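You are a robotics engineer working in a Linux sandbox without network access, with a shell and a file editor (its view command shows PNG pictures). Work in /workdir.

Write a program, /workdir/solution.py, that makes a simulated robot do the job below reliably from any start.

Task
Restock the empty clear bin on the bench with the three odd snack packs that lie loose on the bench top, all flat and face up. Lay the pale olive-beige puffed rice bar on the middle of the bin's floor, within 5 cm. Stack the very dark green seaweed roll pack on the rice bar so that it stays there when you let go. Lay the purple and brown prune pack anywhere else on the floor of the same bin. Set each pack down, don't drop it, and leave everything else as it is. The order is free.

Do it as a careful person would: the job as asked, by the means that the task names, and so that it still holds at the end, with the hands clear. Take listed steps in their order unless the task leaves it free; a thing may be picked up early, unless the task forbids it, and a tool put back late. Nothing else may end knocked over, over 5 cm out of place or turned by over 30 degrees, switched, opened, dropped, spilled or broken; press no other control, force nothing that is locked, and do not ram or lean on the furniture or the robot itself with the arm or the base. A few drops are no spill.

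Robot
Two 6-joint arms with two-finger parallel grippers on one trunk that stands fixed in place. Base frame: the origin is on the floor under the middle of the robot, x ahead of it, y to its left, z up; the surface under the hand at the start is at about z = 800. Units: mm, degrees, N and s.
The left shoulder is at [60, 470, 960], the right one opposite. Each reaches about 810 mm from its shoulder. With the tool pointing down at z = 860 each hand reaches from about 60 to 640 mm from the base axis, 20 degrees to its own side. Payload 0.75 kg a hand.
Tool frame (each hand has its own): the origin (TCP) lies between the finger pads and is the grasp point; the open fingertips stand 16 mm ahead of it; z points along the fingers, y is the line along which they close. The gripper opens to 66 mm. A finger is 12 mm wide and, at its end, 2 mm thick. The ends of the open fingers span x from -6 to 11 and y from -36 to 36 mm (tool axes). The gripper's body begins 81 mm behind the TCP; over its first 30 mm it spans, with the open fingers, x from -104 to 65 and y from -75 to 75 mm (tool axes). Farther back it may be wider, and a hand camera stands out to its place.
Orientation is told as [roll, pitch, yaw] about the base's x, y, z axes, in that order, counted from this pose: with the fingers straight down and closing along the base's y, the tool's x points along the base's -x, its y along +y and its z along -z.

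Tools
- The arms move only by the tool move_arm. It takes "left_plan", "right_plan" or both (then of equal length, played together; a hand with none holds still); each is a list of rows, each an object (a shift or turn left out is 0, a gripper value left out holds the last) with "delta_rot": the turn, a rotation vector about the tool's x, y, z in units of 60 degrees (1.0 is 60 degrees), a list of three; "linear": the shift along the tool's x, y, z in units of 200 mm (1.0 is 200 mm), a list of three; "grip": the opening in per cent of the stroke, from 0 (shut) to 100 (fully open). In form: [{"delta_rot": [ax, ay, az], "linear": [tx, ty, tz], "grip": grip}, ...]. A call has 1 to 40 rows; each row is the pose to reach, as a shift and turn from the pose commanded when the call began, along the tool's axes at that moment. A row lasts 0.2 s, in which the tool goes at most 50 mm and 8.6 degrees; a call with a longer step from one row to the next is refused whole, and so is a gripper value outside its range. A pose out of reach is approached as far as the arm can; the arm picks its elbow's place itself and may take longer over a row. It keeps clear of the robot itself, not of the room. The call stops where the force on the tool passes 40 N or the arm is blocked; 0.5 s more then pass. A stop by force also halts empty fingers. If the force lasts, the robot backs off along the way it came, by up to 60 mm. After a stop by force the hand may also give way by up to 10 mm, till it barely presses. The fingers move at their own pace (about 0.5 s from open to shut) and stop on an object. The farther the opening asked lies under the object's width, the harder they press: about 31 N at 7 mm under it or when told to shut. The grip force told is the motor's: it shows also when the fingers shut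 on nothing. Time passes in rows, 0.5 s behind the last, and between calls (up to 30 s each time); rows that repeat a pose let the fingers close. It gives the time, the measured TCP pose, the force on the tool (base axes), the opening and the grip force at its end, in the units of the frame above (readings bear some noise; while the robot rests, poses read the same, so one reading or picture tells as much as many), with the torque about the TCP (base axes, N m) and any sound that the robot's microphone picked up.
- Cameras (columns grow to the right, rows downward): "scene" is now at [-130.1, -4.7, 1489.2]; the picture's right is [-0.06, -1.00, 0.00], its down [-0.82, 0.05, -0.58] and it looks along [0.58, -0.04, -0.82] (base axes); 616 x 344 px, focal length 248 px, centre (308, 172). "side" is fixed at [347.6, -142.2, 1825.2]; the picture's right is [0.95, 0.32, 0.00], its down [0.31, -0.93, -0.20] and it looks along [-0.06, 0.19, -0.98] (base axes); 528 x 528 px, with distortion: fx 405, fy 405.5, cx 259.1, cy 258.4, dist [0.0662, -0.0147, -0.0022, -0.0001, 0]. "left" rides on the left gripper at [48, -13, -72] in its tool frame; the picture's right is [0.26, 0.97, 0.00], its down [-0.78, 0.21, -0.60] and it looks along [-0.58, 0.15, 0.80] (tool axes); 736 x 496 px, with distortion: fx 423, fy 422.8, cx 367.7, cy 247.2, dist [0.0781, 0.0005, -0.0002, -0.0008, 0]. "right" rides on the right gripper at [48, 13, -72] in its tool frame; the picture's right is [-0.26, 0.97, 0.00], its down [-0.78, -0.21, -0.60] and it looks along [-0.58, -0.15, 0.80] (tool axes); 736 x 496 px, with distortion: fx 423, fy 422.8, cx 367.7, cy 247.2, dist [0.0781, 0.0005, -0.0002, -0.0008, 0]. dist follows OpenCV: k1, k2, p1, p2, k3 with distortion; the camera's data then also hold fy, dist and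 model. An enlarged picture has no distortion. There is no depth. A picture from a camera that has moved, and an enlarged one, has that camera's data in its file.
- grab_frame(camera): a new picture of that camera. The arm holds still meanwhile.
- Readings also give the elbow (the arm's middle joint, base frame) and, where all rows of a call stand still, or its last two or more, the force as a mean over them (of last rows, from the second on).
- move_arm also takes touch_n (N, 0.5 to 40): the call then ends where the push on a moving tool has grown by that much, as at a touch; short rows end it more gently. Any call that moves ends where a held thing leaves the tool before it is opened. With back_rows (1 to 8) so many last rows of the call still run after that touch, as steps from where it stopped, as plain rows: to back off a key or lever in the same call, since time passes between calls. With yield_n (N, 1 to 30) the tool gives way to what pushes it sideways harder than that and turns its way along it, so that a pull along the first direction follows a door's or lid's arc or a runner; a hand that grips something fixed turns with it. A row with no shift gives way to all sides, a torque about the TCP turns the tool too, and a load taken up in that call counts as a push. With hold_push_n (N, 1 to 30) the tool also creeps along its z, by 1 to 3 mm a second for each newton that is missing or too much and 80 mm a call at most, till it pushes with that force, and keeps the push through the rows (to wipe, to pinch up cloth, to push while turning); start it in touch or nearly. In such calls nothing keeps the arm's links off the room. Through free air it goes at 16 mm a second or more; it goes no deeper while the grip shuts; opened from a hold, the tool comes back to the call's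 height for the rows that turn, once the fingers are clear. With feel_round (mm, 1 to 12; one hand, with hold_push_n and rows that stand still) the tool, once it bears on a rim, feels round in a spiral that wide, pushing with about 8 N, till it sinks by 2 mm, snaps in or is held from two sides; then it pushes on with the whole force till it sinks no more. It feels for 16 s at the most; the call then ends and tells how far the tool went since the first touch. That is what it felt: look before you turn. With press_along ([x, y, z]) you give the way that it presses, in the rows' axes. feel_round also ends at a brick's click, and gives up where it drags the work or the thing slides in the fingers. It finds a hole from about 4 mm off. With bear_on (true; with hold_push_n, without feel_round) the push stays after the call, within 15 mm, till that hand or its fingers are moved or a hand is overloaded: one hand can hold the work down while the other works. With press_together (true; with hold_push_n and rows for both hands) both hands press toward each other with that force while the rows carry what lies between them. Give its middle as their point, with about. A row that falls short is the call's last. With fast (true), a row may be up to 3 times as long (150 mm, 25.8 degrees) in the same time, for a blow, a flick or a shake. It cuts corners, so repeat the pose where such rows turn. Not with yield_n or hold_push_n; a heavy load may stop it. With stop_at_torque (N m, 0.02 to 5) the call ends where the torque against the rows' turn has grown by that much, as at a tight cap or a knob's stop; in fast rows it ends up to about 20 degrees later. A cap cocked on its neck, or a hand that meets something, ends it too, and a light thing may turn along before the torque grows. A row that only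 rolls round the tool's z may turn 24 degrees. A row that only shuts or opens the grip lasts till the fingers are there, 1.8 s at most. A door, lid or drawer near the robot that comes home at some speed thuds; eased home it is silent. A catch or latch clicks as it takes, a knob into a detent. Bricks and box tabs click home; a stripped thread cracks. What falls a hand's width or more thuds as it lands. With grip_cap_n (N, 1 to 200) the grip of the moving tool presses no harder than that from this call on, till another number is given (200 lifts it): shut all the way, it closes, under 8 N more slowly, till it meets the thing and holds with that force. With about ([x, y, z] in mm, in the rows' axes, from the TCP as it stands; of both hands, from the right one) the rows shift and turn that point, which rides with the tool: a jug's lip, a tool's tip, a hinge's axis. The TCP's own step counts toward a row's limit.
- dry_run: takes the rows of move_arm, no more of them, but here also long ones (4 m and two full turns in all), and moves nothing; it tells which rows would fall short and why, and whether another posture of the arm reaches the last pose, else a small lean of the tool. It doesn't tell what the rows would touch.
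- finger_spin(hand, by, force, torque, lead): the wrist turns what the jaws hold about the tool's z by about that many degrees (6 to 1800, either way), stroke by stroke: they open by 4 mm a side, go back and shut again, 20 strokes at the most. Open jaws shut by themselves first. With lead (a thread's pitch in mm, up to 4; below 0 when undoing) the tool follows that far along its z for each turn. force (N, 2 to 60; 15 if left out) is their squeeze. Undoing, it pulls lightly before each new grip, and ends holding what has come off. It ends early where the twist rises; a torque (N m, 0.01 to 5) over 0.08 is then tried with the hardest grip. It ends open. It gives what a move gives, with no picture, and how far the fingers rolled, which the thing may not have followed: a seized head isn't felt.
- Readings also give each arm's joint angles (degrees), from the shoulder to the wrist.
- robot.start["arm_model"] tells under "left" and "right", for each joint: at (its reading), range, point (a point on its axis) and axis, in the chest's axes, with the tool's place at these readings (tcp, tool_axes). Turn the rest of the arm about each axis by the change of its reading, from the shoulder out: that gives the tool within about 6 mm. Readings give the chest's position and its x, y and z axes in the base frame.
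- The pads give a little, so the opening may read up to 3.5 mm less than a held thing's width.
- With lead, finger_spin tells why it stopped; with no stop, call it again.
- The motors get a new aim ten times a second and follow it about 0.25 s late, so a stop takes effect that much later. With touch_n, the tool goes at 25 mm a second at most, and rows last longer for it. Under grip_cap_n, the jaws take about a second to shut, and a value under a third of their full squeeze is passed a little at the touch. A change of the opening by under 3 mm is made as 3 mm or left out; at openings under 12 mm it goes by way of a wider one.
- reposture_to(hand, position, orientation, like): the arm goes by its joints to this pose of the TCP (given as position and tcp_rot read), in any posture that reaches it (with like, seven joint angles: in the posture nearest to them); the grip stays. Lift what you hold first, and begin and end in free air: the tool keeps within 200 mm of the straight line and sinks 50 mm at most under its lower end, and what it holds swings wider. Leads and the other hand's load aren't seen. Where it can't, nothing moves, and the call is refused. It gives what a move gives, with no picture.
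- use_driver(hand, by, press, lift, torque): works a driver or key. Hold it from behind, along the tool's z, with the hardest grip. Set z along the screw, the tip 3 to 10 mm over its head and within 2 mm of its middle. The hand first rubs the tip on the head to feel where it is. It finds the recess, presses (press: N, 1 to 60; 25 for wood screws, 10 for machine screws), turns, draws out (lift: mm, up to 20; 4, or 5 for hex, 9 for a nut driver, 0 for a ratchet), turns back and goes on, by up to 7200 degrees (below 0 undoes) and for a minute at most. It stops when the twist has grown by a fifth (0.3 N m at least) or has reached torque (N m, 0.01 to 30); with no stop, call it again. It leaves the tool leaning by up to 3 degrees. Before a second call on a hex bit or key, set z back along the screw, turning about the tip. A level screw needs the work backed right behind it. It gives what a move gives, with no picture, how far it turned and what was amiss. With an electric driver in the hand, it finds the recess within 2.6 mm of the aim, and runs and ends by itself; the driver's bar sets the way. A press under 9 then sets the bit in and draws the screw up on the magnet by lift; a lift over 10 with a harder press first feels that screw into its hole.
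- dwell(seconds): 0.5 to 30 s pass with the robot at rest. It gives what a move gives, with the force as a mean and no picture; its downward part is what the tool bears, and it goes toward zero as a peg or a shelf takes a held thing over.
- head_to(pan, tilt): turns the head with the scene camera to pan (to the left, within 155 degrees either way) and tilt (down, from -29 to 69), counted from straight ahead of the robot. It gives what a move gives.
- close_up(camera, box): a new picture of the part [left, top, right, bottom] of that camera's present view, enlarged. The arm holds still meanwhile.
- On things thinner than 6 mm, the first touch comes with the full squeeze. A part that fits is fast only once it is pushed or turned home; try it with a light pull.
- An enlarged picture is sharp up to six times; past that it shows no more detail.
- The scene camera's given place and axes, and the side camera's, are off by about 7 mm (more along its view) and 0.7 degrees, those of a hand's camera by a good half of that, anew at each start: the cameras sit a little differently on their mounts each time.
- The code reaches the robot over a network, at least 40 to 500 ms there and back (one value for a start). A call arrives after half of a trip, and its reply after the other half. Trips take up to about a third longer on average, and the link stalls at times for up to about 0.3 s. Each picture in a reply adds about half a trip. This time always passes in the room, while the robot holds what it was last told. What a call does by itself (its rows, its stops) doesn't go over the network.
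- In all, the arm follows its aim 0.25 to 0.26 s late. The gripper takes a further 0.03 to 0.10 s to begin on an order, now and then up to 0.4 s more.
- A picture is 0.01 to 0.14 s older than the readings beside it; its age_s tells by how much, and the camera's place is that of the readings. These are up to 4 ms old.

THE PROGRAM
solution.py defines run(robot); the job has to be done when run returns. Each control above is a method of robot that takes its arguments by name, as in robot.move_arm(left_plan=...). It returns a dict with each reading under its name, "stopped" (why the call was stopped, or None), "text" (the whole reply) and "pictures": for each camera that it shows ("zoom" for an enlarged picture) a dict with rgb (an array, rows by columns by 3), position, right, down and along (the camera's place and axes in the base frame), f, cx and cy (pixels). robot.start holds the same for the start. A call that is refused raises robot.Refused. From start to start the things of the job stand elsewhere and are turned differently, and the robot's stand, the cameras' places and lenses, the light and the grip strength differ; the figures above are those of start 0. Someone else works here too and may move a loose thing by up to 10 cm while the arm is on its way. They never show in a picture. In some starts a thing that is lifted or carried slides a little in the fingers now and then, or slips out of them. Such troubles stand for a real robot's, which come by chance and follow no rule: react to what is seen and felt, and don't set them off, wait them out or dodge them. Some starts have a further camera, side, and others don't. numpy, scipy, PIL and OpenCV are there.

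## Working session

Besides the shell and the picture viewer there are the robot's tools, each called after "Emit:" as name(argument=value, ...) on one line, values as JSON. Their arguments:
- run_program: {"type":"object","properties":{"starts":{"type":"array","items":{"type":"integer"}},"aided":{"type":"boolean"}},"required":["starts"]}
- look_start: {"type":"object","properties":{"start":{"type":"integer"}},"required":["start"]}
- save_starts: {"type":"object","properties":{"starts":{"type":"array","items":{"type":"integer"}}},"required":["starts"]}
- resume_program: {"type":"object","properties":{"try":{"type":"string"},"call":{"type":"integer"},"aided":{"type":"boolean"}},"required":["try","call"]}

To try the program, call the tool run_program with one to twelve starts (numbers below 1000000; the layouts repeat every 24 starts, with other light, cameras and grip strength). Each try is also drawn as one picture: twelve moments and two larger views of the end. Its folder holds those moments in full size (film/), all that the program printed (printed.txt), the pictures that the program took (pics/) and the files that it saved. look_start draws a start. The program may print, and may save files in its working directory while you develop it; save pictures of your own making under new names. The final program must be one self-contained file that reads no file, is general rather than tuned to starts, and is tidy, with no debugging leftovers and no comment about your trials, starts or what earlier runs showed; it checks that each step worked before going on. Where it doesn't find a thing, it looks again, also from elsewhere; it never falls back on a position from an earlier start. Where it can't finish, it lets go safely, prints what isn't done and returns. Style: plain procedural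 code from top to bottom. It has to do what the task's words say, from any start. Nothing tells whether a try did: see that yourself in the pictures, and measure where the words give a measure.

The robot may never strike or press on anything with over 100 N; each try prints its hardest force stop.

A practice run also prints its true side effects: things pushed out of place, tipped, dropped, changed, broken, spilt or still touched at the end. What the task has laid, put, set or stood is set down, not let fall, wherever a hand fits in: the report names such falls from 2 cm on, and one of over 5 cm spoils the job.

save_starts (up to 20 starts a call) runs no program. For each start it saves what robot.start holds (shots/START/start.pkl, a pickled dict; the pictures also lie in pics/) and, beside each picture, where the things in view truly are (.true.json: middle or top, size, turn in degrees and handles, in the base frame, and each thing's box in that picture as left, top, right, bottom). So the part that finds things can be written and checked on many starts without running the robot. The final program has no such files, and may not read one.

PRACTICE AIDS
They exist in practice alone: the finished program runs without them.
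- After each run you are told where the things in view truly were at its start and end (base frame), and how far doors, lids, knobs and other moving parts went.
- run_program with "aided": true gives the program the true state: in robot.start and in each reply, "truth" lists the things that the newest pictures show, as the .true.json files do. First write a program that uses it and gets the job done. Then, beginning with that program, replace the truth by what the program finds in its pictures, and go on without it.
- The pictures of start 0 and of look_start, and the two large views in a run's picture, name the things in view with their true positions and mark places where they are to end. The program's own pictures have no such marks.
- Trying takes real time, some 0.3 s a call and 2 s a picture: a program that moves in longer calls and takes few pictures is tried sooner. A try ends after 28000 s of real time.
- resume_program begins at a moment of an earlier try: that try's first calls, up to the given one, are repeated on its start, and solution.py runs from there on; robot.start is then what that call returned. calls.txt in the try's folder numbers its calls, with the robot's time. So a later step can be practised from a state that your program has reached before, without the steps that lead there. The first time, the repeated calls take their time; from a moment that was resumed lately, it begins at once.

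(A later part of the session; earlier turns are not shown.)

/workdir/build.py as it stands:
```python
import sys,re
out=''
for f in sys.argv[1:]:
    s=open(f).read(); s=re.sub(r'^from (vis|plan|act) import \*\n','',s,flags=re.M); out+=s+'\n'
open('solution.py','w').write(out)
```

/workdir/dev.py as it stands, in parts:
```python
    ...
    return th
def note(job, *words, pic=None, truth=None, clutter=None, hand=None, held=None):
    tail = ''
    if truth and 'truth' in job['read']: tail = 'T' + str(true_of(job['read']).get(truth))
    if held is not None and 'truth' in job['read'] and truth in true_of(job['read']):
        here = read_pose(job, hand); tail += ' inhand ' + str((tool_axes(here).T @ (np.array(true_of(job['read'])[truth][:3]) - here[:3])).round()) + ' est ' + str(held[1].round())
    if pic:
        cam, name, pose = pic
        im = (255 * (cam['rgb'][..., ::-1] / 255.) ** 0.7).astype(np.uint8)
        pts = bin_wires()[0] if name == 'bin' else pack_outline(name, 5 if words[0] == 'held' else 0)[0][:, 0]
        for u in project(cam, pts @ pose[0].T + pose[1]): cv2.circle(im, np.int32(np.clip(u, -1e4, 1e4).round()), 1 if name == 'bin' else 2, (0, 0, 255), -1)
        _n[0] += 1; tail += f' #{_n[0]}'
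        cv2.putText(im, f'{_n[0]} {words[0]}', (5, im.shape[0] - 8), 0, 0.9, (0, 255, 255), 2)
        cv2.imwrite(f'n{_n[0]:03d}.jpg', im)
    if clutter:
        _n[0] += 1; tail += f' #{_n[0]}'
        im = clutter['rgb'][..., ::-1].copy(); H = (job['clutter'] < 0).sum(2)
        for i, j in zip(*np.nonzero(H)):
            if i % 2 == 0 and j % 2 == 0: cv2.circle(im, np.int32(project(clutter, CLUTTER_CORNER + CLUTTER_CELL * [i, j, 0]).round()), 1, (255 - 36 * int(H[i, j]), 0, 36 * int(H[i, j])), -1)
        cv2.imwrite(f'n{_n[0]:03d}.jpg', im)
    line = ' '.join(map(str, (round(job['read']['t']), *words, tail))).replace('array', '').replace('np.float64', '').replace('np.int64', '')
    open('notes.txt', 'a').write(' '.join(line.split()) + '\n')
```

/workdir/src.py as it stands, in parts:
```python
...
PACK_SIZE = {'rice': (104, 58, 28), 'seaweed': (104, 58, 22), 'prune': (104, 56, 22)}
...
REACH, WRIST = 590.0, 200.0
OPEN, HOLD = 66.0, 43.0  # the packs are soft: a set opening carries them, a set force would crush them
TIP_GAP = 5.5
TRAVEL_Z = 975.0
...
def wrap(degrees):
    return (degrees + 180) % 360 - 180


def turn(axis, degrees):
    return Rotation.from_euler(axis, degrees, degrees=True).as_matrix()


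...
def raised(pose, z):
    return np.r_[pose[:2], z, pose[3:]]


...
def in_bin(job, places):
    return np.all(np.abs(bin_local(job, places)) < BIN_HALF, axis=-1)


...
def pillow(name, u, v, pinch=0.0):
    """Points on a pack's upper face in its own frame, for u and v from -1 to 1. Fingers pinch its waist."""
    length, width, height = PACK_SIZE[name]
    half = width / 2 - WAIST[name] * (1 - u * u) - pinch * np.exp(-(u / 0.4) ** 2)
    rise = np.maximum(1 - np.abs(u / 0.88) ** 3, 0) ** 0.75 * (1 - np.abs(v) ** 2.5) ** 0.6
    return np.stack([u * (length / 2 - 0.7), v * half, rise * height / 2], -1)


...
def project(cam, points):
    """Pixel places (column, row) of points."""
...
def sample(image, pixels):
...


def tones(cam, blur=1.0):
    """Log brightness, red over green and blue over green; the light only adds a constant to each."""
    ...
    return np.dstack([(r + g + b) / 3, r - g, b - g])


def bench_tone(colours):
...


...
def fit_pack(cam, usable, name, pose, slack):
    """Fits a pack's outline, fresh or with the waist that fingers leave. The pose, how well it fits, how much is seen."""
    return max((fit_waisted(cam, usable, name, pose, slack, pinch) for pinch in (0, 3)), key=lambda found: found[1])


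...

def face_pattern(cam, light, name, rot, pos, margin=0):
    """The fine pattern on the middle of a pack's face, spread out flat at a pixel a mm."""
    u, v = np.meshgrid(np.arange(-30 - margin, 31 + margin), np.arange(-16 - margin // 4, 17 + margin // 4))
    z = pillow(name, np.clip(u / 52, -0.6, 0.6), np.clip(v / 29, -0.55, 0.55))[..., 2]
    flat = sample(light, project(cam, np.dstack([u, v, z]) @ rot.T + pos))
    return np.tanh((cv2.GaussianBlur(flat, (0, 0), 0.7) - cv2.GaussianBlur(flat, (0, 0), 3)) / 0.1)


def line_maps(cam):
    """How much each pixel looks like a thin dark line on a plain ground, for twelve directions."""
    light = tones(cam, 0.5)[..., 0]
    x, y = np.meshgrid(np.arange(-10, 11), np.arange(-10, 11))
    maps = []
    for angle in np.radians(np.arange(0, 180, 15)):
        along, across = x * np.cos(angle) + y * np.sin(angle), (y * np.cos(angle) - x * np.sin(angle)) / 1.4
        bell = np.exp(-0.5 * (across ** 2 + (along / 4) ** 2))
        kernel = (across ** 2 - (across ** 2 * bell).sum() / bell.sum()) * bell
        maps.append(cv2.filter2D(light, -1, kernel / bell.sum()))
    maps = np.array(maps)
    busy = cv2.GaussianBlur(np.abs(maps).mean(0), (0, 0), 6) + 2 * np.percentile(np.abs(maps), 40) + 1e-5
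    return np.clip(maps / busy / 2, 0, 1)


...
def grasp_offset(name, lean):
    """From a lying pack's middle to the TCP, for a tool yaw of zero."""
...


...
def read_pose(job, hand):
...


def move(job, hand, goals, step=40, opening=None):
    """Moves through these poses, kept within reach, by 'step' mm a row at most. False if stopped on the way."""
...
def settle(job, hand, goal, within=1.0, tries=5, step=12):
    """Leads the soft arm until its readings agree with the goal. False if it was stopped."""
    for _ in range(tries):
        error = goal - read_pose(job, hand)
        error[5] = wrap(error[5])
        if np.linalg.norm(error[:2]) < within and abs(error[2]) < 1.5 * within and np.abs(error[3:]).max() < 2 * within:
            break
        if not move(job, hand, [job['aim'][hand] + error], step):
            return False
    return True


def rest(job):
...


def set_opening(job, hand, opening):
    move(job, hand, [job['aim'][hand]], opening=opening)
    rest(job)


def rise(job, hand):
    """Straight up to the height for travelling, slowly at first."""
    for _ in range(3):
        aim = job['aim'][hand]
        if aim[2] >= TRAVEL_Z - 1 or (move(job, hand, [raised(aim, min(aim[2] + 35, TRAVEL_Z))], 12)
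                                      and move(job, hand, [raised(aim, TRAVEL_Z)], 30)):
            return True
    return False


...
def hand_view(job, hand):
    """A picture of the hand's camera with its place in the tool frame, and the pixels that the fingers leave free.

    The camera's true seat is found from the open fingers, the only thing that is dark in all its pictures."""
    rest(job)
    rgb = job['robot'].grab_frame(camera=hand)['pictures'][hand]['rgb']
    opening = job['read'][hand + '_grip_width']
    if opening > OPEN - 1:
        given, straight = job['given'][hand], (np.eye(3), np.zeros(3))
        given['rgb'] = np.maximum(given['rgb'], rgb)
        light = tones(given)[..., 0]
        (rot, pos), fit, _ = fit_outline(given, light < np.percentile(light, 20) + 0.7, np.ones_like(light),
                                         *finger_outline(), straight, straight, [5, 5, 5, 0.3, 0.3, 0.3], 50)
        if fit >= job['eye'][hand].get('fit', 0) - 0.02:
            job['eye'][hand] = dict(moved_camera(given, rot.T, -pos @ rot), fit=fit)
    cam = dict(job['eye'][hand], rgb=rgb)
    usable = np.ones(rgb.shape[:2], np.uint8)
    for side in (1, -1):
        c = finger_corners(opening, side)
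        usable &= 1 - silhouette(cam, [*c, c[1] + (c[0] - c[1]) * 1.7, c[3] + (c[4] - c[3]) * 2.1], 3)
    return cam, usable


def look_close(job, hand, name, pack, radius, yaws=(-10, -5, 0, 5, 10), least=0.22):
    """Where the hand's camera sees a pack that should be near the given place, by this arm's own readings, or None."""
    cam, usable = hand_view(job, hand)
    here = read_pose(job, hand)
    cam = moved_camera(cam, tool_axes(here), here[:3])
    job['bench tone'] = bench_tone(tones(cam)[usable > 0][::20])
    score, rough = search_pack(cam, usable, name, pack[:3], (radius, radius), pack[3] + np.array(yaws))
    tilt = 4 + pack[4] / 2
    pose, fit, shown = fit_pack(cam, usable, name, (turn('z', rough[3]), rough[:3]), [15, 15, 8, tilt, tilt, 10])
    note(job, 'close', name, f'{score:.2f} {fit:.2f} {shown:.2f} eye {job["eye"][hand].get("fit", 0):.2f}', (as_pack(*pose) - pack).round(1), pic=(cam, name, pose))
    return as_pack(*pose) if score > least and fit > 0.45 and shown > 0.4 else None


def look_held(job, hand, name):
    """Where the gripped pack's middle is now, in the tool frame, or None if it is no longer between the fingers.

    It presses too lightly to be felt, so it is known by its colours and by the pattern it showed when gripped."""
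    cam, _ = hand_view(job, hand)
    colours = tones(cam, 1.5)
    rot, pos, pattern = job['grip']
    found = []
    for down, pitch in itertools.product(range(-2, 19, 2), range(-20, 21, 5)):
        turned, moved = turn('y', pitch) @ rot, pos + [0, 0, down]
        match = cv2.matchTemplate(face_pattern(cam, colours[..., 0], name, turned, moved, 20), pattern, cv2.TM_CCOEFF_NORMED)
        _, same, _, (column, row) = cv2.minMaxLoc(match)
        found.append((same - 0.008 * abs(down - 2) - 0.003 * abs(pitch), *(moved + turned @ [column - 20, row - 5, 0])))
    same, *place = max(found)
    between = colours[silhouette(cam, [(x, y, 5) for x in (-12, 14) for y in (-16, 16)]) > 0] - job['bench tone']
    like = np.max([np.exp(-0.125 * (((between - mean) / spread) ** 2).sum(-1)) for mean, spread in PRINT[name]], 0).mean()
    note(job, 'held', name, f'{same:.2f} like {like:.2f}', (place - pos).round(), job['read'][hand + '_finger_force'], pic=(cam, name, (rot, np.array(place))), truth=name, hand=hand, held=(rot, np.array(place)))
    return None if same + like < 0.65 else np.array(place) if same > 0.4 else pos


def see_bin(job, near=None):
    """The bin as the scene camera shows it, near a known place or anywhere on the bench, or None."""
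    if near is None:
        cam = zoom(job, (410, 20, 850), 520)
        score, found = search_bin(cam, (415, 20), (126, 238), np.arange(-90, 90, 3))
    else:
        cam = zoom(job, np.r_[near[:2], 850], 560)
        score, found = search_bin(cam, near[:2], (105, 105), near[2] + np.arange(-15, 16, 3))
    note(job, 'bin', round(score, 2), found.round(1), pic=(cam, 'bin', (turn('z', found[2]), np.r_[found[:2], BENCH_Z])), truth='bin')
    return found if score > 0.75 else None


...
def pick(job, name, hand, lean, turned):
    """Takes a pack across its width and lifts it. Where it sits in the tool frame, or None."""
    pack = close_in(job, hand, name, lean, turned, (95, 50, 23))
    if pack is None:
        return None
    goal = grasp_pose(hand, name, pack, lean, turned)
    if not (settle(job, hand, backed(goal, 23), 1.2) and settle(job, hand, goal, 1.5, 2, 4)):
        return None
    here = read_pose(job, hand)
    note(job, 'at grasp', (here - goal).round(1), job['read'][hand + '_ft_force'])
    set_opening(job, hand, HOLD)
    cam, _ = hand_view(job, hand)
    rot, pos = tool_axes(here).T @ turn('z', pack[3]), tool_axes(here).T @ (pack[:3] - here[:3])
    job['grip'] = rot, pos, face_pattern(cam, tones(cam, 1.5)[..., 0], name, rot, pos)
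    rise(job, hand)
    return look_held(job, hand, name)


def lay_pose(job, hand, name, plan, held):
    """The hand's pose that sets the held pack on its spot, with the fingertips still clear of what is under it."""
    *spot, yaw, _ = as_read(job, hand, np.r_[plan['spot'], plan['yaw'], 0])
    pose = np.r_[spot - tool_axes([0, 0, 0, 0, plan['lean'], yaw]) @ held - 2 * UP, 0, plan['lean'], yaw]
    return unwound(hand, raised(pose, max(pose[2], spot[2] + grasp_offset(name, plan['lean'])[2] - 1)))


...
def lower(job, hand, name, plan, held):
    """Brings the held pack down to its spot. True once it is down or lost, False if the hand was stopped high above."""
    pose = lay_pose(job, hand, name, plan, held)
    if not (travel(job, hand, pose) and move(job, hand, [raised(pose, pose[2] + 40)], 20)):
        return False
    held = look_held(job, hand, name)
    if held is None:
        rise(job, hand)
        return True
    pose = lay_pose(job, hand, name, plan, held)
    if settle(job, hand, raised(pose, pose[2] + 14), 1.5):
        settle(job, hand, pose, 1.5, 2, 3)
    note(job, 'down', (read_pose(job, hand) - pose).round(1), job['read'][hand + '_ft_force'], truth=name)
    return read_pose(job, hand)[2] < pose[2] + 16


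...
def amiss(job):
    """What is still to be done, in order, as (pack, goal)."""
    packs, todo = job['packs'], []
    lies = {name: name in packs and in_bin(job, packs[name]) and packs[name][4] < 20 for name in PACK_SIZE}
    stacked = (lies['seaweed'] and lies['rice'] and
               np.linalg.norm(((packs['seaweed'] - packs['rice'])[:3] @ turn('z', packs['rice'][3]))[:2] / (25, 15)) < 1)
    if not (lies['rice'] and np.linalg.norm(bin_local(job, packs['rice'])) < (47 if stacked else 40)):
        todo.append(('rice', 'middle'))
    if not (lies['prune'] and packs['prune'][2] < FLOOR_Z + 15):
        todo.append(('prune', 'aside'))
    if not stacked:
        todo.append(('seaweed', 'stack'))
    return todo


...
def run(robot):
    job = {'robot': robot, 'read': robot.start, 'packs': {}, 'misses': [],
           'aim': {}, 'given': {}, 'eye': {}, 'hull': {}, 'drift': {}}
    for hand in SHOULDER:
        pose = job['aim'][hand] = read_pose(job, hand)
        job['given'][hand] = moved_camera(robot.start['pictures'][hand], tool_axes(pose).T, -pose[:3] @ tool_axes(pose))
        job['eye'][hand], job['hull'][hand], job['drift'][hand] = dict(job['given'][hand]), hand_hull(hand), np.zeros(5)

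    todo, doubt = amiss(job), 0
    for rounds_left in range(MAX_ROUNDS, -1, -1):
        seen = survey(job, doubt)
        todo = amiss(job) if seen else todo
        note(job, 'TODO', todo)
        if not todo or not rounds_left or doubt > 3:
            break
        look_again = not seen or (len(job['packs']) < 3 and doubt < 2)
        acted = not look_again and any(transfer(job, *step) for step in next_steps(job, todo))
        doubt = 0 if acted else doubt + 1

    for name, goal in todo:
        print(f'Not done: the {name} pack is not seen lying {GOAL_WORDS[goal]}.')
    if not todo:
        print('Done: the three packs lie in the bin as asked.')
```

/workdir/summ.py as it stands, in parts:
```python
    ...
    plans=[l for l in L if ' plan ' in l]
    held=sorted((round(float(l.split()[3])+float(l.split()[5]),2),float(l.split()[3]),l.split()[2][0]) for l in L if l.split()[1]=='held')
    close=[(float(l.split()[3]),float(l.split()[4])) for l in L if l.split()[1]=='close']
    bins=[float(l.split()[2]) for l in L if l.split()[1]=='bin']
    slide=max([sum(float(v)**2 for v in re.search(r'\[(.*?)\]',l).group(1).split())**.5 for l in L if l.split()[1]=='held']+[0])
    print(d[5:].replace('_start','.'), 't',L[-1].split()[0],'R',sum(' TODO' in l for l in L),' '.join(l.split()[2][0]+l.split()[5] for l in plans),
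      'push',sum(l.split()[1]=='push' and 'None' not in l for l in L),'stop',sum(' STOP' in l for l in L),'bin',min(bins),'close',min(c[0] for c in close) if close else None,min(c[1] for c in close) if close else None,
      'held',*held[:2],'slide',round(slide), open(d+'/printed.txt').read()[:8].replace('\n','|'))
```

View /workdir/my/a.png

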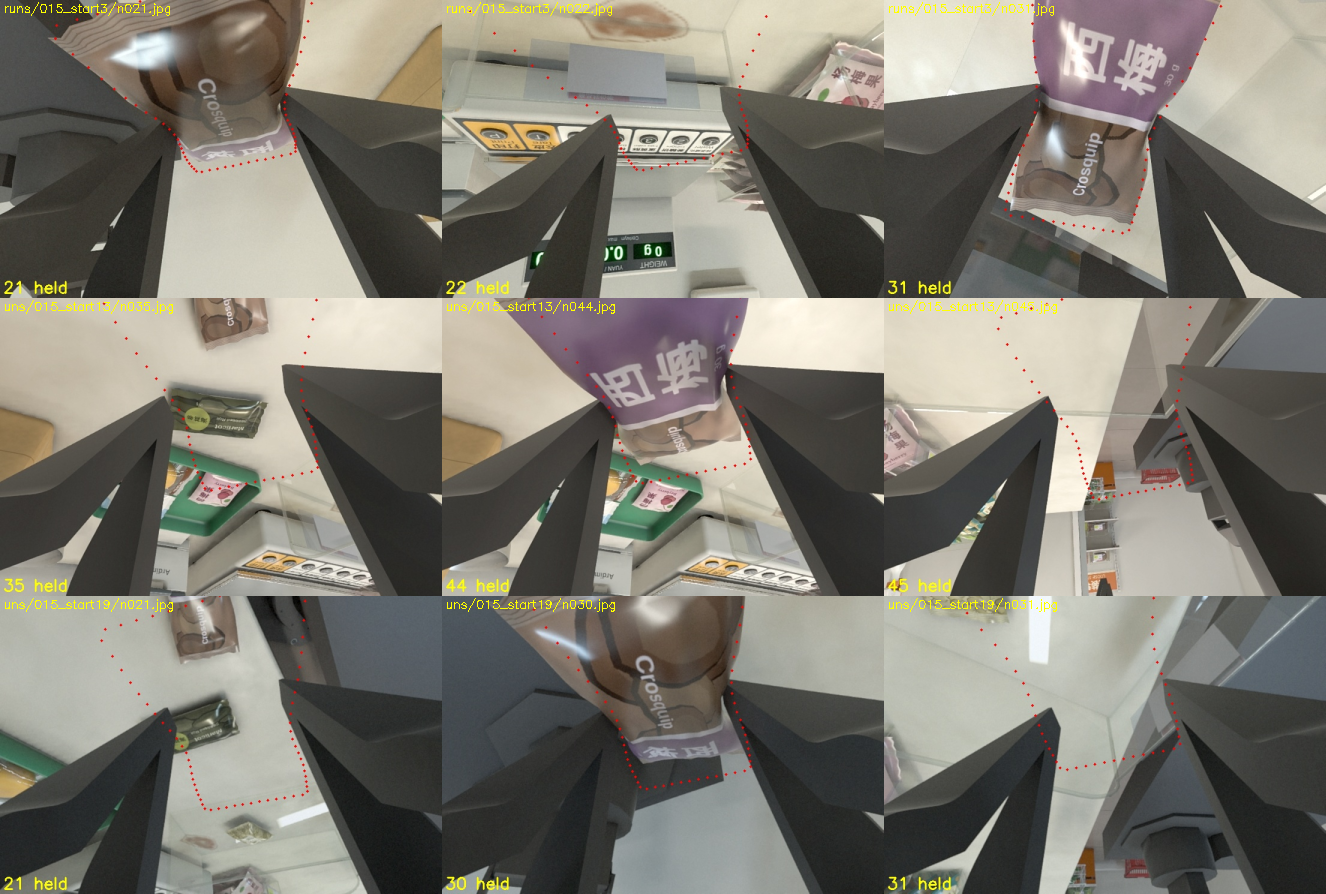

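```bash
cd /workdir && for s in 3 13 19 20 23 18; do echo "== $s"; n=prune; [ $s = 18 ] && n=rice; grep "plan $n\|held $n\|down\|push" runs/015_start$s/notes.txt | sed -E 's/ est \[.*//; s/risk [0-9. ]*//; s/ #.*//' | cut -c1-110 | awk -v n=$n '/plan/{f=1} f'; done
```

```text
== 3
60 plan prune aside ('right', 30, 0) [-72. -24.] 30 210
88 held prune 0.79 like 0.60 [ 1. -0. 2.] 0.0 T(299, -239, 954) inhand [ 3. 4. 13.]
94 held prune 0.19 like 0.14 [10. 3. -8.] 0.1 T(415, 71, 816) inhand [ 78. 0. 137.]
101 plan prune aside ('left', -10, 180) [-84. -12.] -10 0
136 held prune 0.66 like 0.57 [-1. -0. 2.] 0.5 T(413, 76, 940) inhand [-3. 2. 19.]
138 held prune 0.15 like 0.36 [8. 3. 3.] 0.1 T(454, 69, 813) inhand [-25. 9. 165.]
212 down [-1.1 -2.3 -4.9 -0.2 -0.1 -0.1] [-1.3, -1.2, 1.4] T(342, 52, 834)
== 13
91 plan prune aside ('right', 10, 180) [ 84. -24.] 30 300
112 plan prune aside ('right', 10, 180) [ 84. -24.] 30 300
140 held prune 0.12 like 0.17 [-2. 4. 2.] 0.0 T(358, -264, 809) inhand [ 20. 4. 158.]
146 plan prune aside ('right', 10, 180) [ 84. -24.] 30 300
170 held prune 0.66 like 0.76 [4. 1. 0.] 0.0 T(351, -270, 950) inhand [-4. 2. 17.]
175 held prune 0.14 like 0.35 [-19. 2. 9.] 0.1 T(326, 58, 813) inhand [103. 26. 131.]
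253 down [ 1.8 0.7 6.8 -0.2 0.9 -0.2] [5.9, 7.0, 0.8] T(434, 81, 844)
== 19
67 plan prune aside ('right', 10, 180) [-72. 0.] 10 135
94 held prune 0.22 like 0.20 [-13. 2. 3.] 0.0 T(253, -378, 809) inhand [ 15. -6. 161.]
101 plan prune aside ('right', 10, 0) [-72. 0.] 10 135
134 held prune 0.60 like 0.76 [ 2. -0. 3.] 0.4 T(249, -377, 953) inhand [ 3. -5. 16.]
143 held prune 0.17 like 0.11 [20. -5. 0.] 0.1 T(261, -282, 809) inhand [297. 198. 120.]
152 plan prune aside ('right', 20, 0) [-72. 0.] 10 135
152 push None
178 held prune 0.82 like 0.74 [-1. 0. 4.] 0.7 T(258, -284, 951) inhand [ 3. -7. 18.]
186 held prune 0.69 like 0.71 [ 1. -1. 6.] 0.3 T(319, 42, 963) inhand [ 8. 2. 12.]
191 held prune 0.26 like 0.22 [-5. -3. 4.] 0.0 T(315, 41, 813) inhand [25. 18. 60.]
260 down [-0.3 0.3 1.1 -0.1 -0.3 -0. ] [20.6, 28.7, -1.6] T(413, 40, 837)
== 20
79 plan prune aside ('right', 40, 180) [72. 24.] 30 45
79 push ((1.4394792344904417), 'right', 10, 450, 45, -30)
124 held prune 0.31 like 0.22 [-3. -0. 4.] 0.0 T(324, -222, 809) inhand [102. -3. 118.]
135 plan prune aside ('right', 40, 180) [72. 24.] 30 45
135 push ((1.2268931355958501), 'right', 10, 450, 45, -30)
179 held prune 0.19 like 0.21 [13. -3. -7.] 0.1 T(317, -233, 809) inhand [ 87. 6. 129.]
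190 plan prune aside ('right', 30, 180) [72. 24.] 30 45
228 held prune 0.26 like 0.19 [-2. 5. 3.] 0.0 T(309, -236, 809) inhand [ 76. 2. 137.]
239 plan prune aside ('right', 30, 180) [72. 24.] 30 45
280 held prune 0.73 like 0.50 [-1. 0. 4.] 0.4 T(302, -240, 957) inhand [ 0. 5. 11.]
286 held prune 0.60 like 0.65 [ 3. 1. -0.] 0.4 T(536, -42, 955) inhand [ 7. -5. 19.]
293 held prune 0.62 like 0.61 [ 3. 1. -0.] 0.1 T(543, -36, 846) inhand [ 7. -5. 19.]
298 down [ 1.3 1.9 6.4 -0.1 0.7 -0.2] [-2.7, -1.3, 11.6] T(542, -34, 813)
385 down [ 1. 2.2 9.9 1.3 -0.2 0.3] [-9.6, -12.9, -0.5] T(425, -54, 851)
== 23
82 plan prune aside ('right', 30, 180) [-72. 24.] 30 105
114 held prune 0.21 like 0.25 [15. 5. -6.] 0.0 T(276, -294, 809) inhand [ 83. 0. 137.]
122 plan prune aside ('right', 30, 0) [-72. 24.] 30 105
153 held prune 0.56 like 0.64 [1. 0. 6.] 0.2 T(269, -295, 960) inhand [ 2. -2. 9.]
158 held prune 0.50 like 0.65 [4. 0. 3.] 0.6 T(312, 122, 967) inhand [ 6. -1. 8.]
164 held prune 0.51 like 0.66 [4. 0. 3.] 0.7 T(319, 138, 861) inhand [ 5. -2. 8.]
174 down [-0. -0.1 1.8 -0.3 0.2 -0. ] [-9.1, -16.4, -1.5] T(316, 138, 816)
269 down [ 1. 0.7 2. 0.2 0.2 -0.2] [2.1, 3.8, 5.7] T(409, 124, 836)
== 18
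6 plan rice middle ('left', 20, 180) [-24. 12.] 20 60
38 plan rice middle ('left', 20, 180) [-24. 12.] 20 60
72 held rice 0.14 like 0.91 [-17. -4. 3.] 0.1 T(408, 250, 812) inhand [ 51. 5. 140.]
80 held rice 0.12 like 0.81 [-15. 1. 13.] 0.0 T(408, 250, 812) inhand [-115. 73. 219.]
85 held rice 0.17 like 0.86 [-13. -4. 5.] 0.1 T(408, 250, 812) inhand [-154. 76. 122.]
88 down [-0.8 0.9 -1.1 0. -0.1 0.1] [3.4, -4.7, 5.0] T(408, 250, 812)
98 plan rice middle ('left', 20, 180) [-24. 12.] 20 60
128 held rice 0.72 like 0.71 [0. 0. 6.] 0.8 T(405, 251, 950) inhand [ 4. -1. 14.]
136 held rice 0.63 like 0.61 [-3. 0. 10.] 0.0 T(383, 62, 962) inhand [ 0. 0. 17.]
141 held rice 0.61 like 0.65 [0. 0. 8.] 0.1 T(384, 55, 865) inhand [-1. -0. 17.]
146 down [ 0.9 0.3 -1.6 -0.1 0.2 0. ] [0.0, -0.2, 5.6] T(386, 62, 818)
155 push ((0.35132492824736994), 'right', 20, 90, -45, 5)
201 down [-2.4 -2.7 -1.8 0.1 -0.9 -0. ] [-18.7, -21.9, -0.9] T(489, 71, 813)
276 down [ 0.6 1.3 7.1 -0.1 0.8 0. ] [10.3, 16.4, 0.8] T(391, 65, 842)
```

```bash
cd /workdir && cp src.py src_v3.py && cat > ed.py <<'EOF'
s=open('src.py').read()
def rep(a,b,new):
    global s
    i=s.index(a); j=s.index(b,i) if b else len(s)
    s=s[:i]+new+s[j:]
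def sub(a,b):
    global s
    assert s.count(a)==1,(a,s.count(a))
    s=s.replace(a,b)
def save(): open('src.py','w').write(s)
EOF
python - <<'EOF'
exec(open('ed.py').read())
sub("OPEN, HOLD = 66.0, 43.0  # the packs are soft: a set opening carries them, a set force would crush them\nTIP_GAP = 5.5",
"OPEN = 66.0\n# The packs are soft: a set opening carries them, a set force would crush them.\nHOLD = {'rice': 41.0, 'seaweed': 38.0, 'prune': 35.0}\nTIP_GAP = 1.5")
sub("    job['bench tone'] = bench_tone(tones(cam)[usable > 0][::20])\n","")
sub("for pinch in (0, 3))","for pinch in (0, 4))")
rep("def face_pattern(","def line_maps(",'''def face_pattern(cam, name, rot, pos, margin=0):
    """The fine pattern on the middle of a pack's face, spread out flat at a pixel a mm."""
    u, v = np.meshgrid(np.arange(-30 - margin, 31 + margin), np.arange(-16 - margin // 4, 17 + margin // 4))
    z = pillow(name, np.clip(u / 52, -0.6, 0.6), np.clip(v / 29, -0.55, 0.55))[..., 2]
    flat = sample(cam['light'], project(cam, np.dstack([u, v, z]) @ rot.T + pos))
    return np.tanh((cv2.GaussianBlur(flat, (0, 0), 0.7) - cv2.GaussianBlur(flat, (0, 0), 3)) / 0.1)


''')
sub("    cam = dict(job['eye'][hand], rgb=rgb)\n","    cam = dict(job['eye'][hand], rgb=rgb, light=tones({'rgb': rgb}, 1.5)[..., 0])\n")
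rep("def look_held(","def see_bin(",'''def moves_along(job, hand, name, cam):
    """Whether what the picture shows between the fingers stays the same when the hand goes up a little."""
    aim, (rot, pos, _) = job['aim'][hand], job['grip']
    move(job, hand, [raised(aim, aim[2] + 40)], 20)
    before, after = [face_pattern(view, name, rot, pos)[4:-4] for view in (cam, hand_view(job, hand)[0])]
    move(job, hand, [aim], 20)
    note(job, 'along', cv2.matchTemplate(after, before[1:-1, 1:-1], cv2.TM_CCOEFF_NORMED).max().round(2))
    return cv2.matchTemplate(after, before[1:-1, 1:-1], cv2.TM_CCOEFF_NORMED).max() > 0.6


def look_held(job, hand, name):
    """Where the gripped pack's middle is now, in the tool frame, or None if it is no longer between the fingers.

    It presses too lightly to be felt, so it is followed by the pattern that it showed when it was gripped."""
    cam, _ = hand_view(job, hand)
    rot, pos, pattern = job['grip']
    found = []
    for down, pitch in itertools.product(range(-2, 19, 2), range(-20, 21, 5)):
        turned, moved = turn('y', pitch) @ rot, pos + [0, 0, down]
        match = cv2.matchTemplate(face_pattern(cam, name, turned, moved, 20), pattern, cv2.TM_CCOEFF_NORMED)
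        _, same, _, (column, row) = cv2.minMaxLoc(match)
        found.append((same - 0.008 * abs(down - 2) - 0.003 * abs(pitch), *(moved + turned @ [column - 20, row - 5, 0])))
    same, *place = max(found)
    note(job, 'held', name, f'{same:.2f}', (place - pos).round(), job['read'][hand + '_finger_force'], pic=(cam, name, (rot, np.array(place))), truth=name, hand=hand, held=(rot, np.array(place)))
    return np.array(place) if same > 0.42 else pos if moves_along(job, hand, name, cam) else None


''')
sub("""    set_opening(job, hand, HOLD)
    cam, _ = hand_view(job, hand)
""","""    set_opening(job, hand, HOLD[name])
    note(job, 'shut', job['read'][hand + '_grip_width'], job['read'][hand + '_finger_force'], (read_pose(job, hand) - here).round(1))
""")
sub("face_pattern(cam, tones(cam, 1.5)[..., 0], name, rot, pos)","face_pattern(hand_view(job, hand)[0], name, rot, pos)")
rep("def set_opening(","def rise(",'''def set_opening(job, hand, opening):
    for _ in range(3):
        if abs(job['read'][hand + '_grip_width'] - opening) > 2.5:
            move(job, hand, [job['aim'][hand]], opening=opening)
            rest(job)


''')
sub("spot[2] + grasp_offset(name, plan['lean'])[2] - 1)))","spot[2] + grasp_offset(name, plan['lean'])[2] + 1)))")
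sub("""        error[5] = wrap(error[5])
""","""        error[5] = wrap(error[5])
        note(job, 'settle', within, error.round(1), job['read'][hand + '_ft_force'], file='trace.txt')
""")
sub("""    return read_pose(job, hand)[2] < pose[2] + 16
""","""    if read_pose(job, hand)[2] > pose[2] + 14:
        return False
    job['set down'].add(name)
    return True
""")
sub("""    set_opening(job, hand, HOLD[name])
""","""    job['set down'].discard(name)
    set_opening(job, hand, HOLD[name])
""")
sub("""    lies = {name: name in packs and in_bin(job, packs[name]) and packs[name][4] < 20 for name in PACK_SIZE}
""","""    lies = {name: name in packs and name in job['set down'] and in_bin(job, packs[name]) and packs[name][4] < 20
            for name in PACK_SIZE}
""")
sub("'packs': {}, 'misses': [],","'packs': {}, 'misses': [], 'set down': set(),")
save()
d=open('dev.py').read()
d=d.replace("held=None):","held=None, file='notes.txt'):").replace("open('notes.txt', 'a')","open(file, 'a')")
open('dev.py','w').write(d)
t=open('summ.py').read()
t=t.replace("(round(float(l.split()[3])+float(l.split()[5]),2),float(l.split()[3]),l.split()[2][0])","l.split()[3]+l.split()[2][0]")
t=t.replace("'slide',","'along',*[l.split()[2] for l in L if l.split()[1]=='along'],'slide',").replace("for l in L if l.split()[1]=='held']+[0]","for l in L if l.split()[1]=='held' and float(l.split()[3])>0.42]+[0]")
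open('summ.py','w').write(t)
EOF
python build.py src.py dev.py && python -c "import solution"
```

```text
(no output)
```

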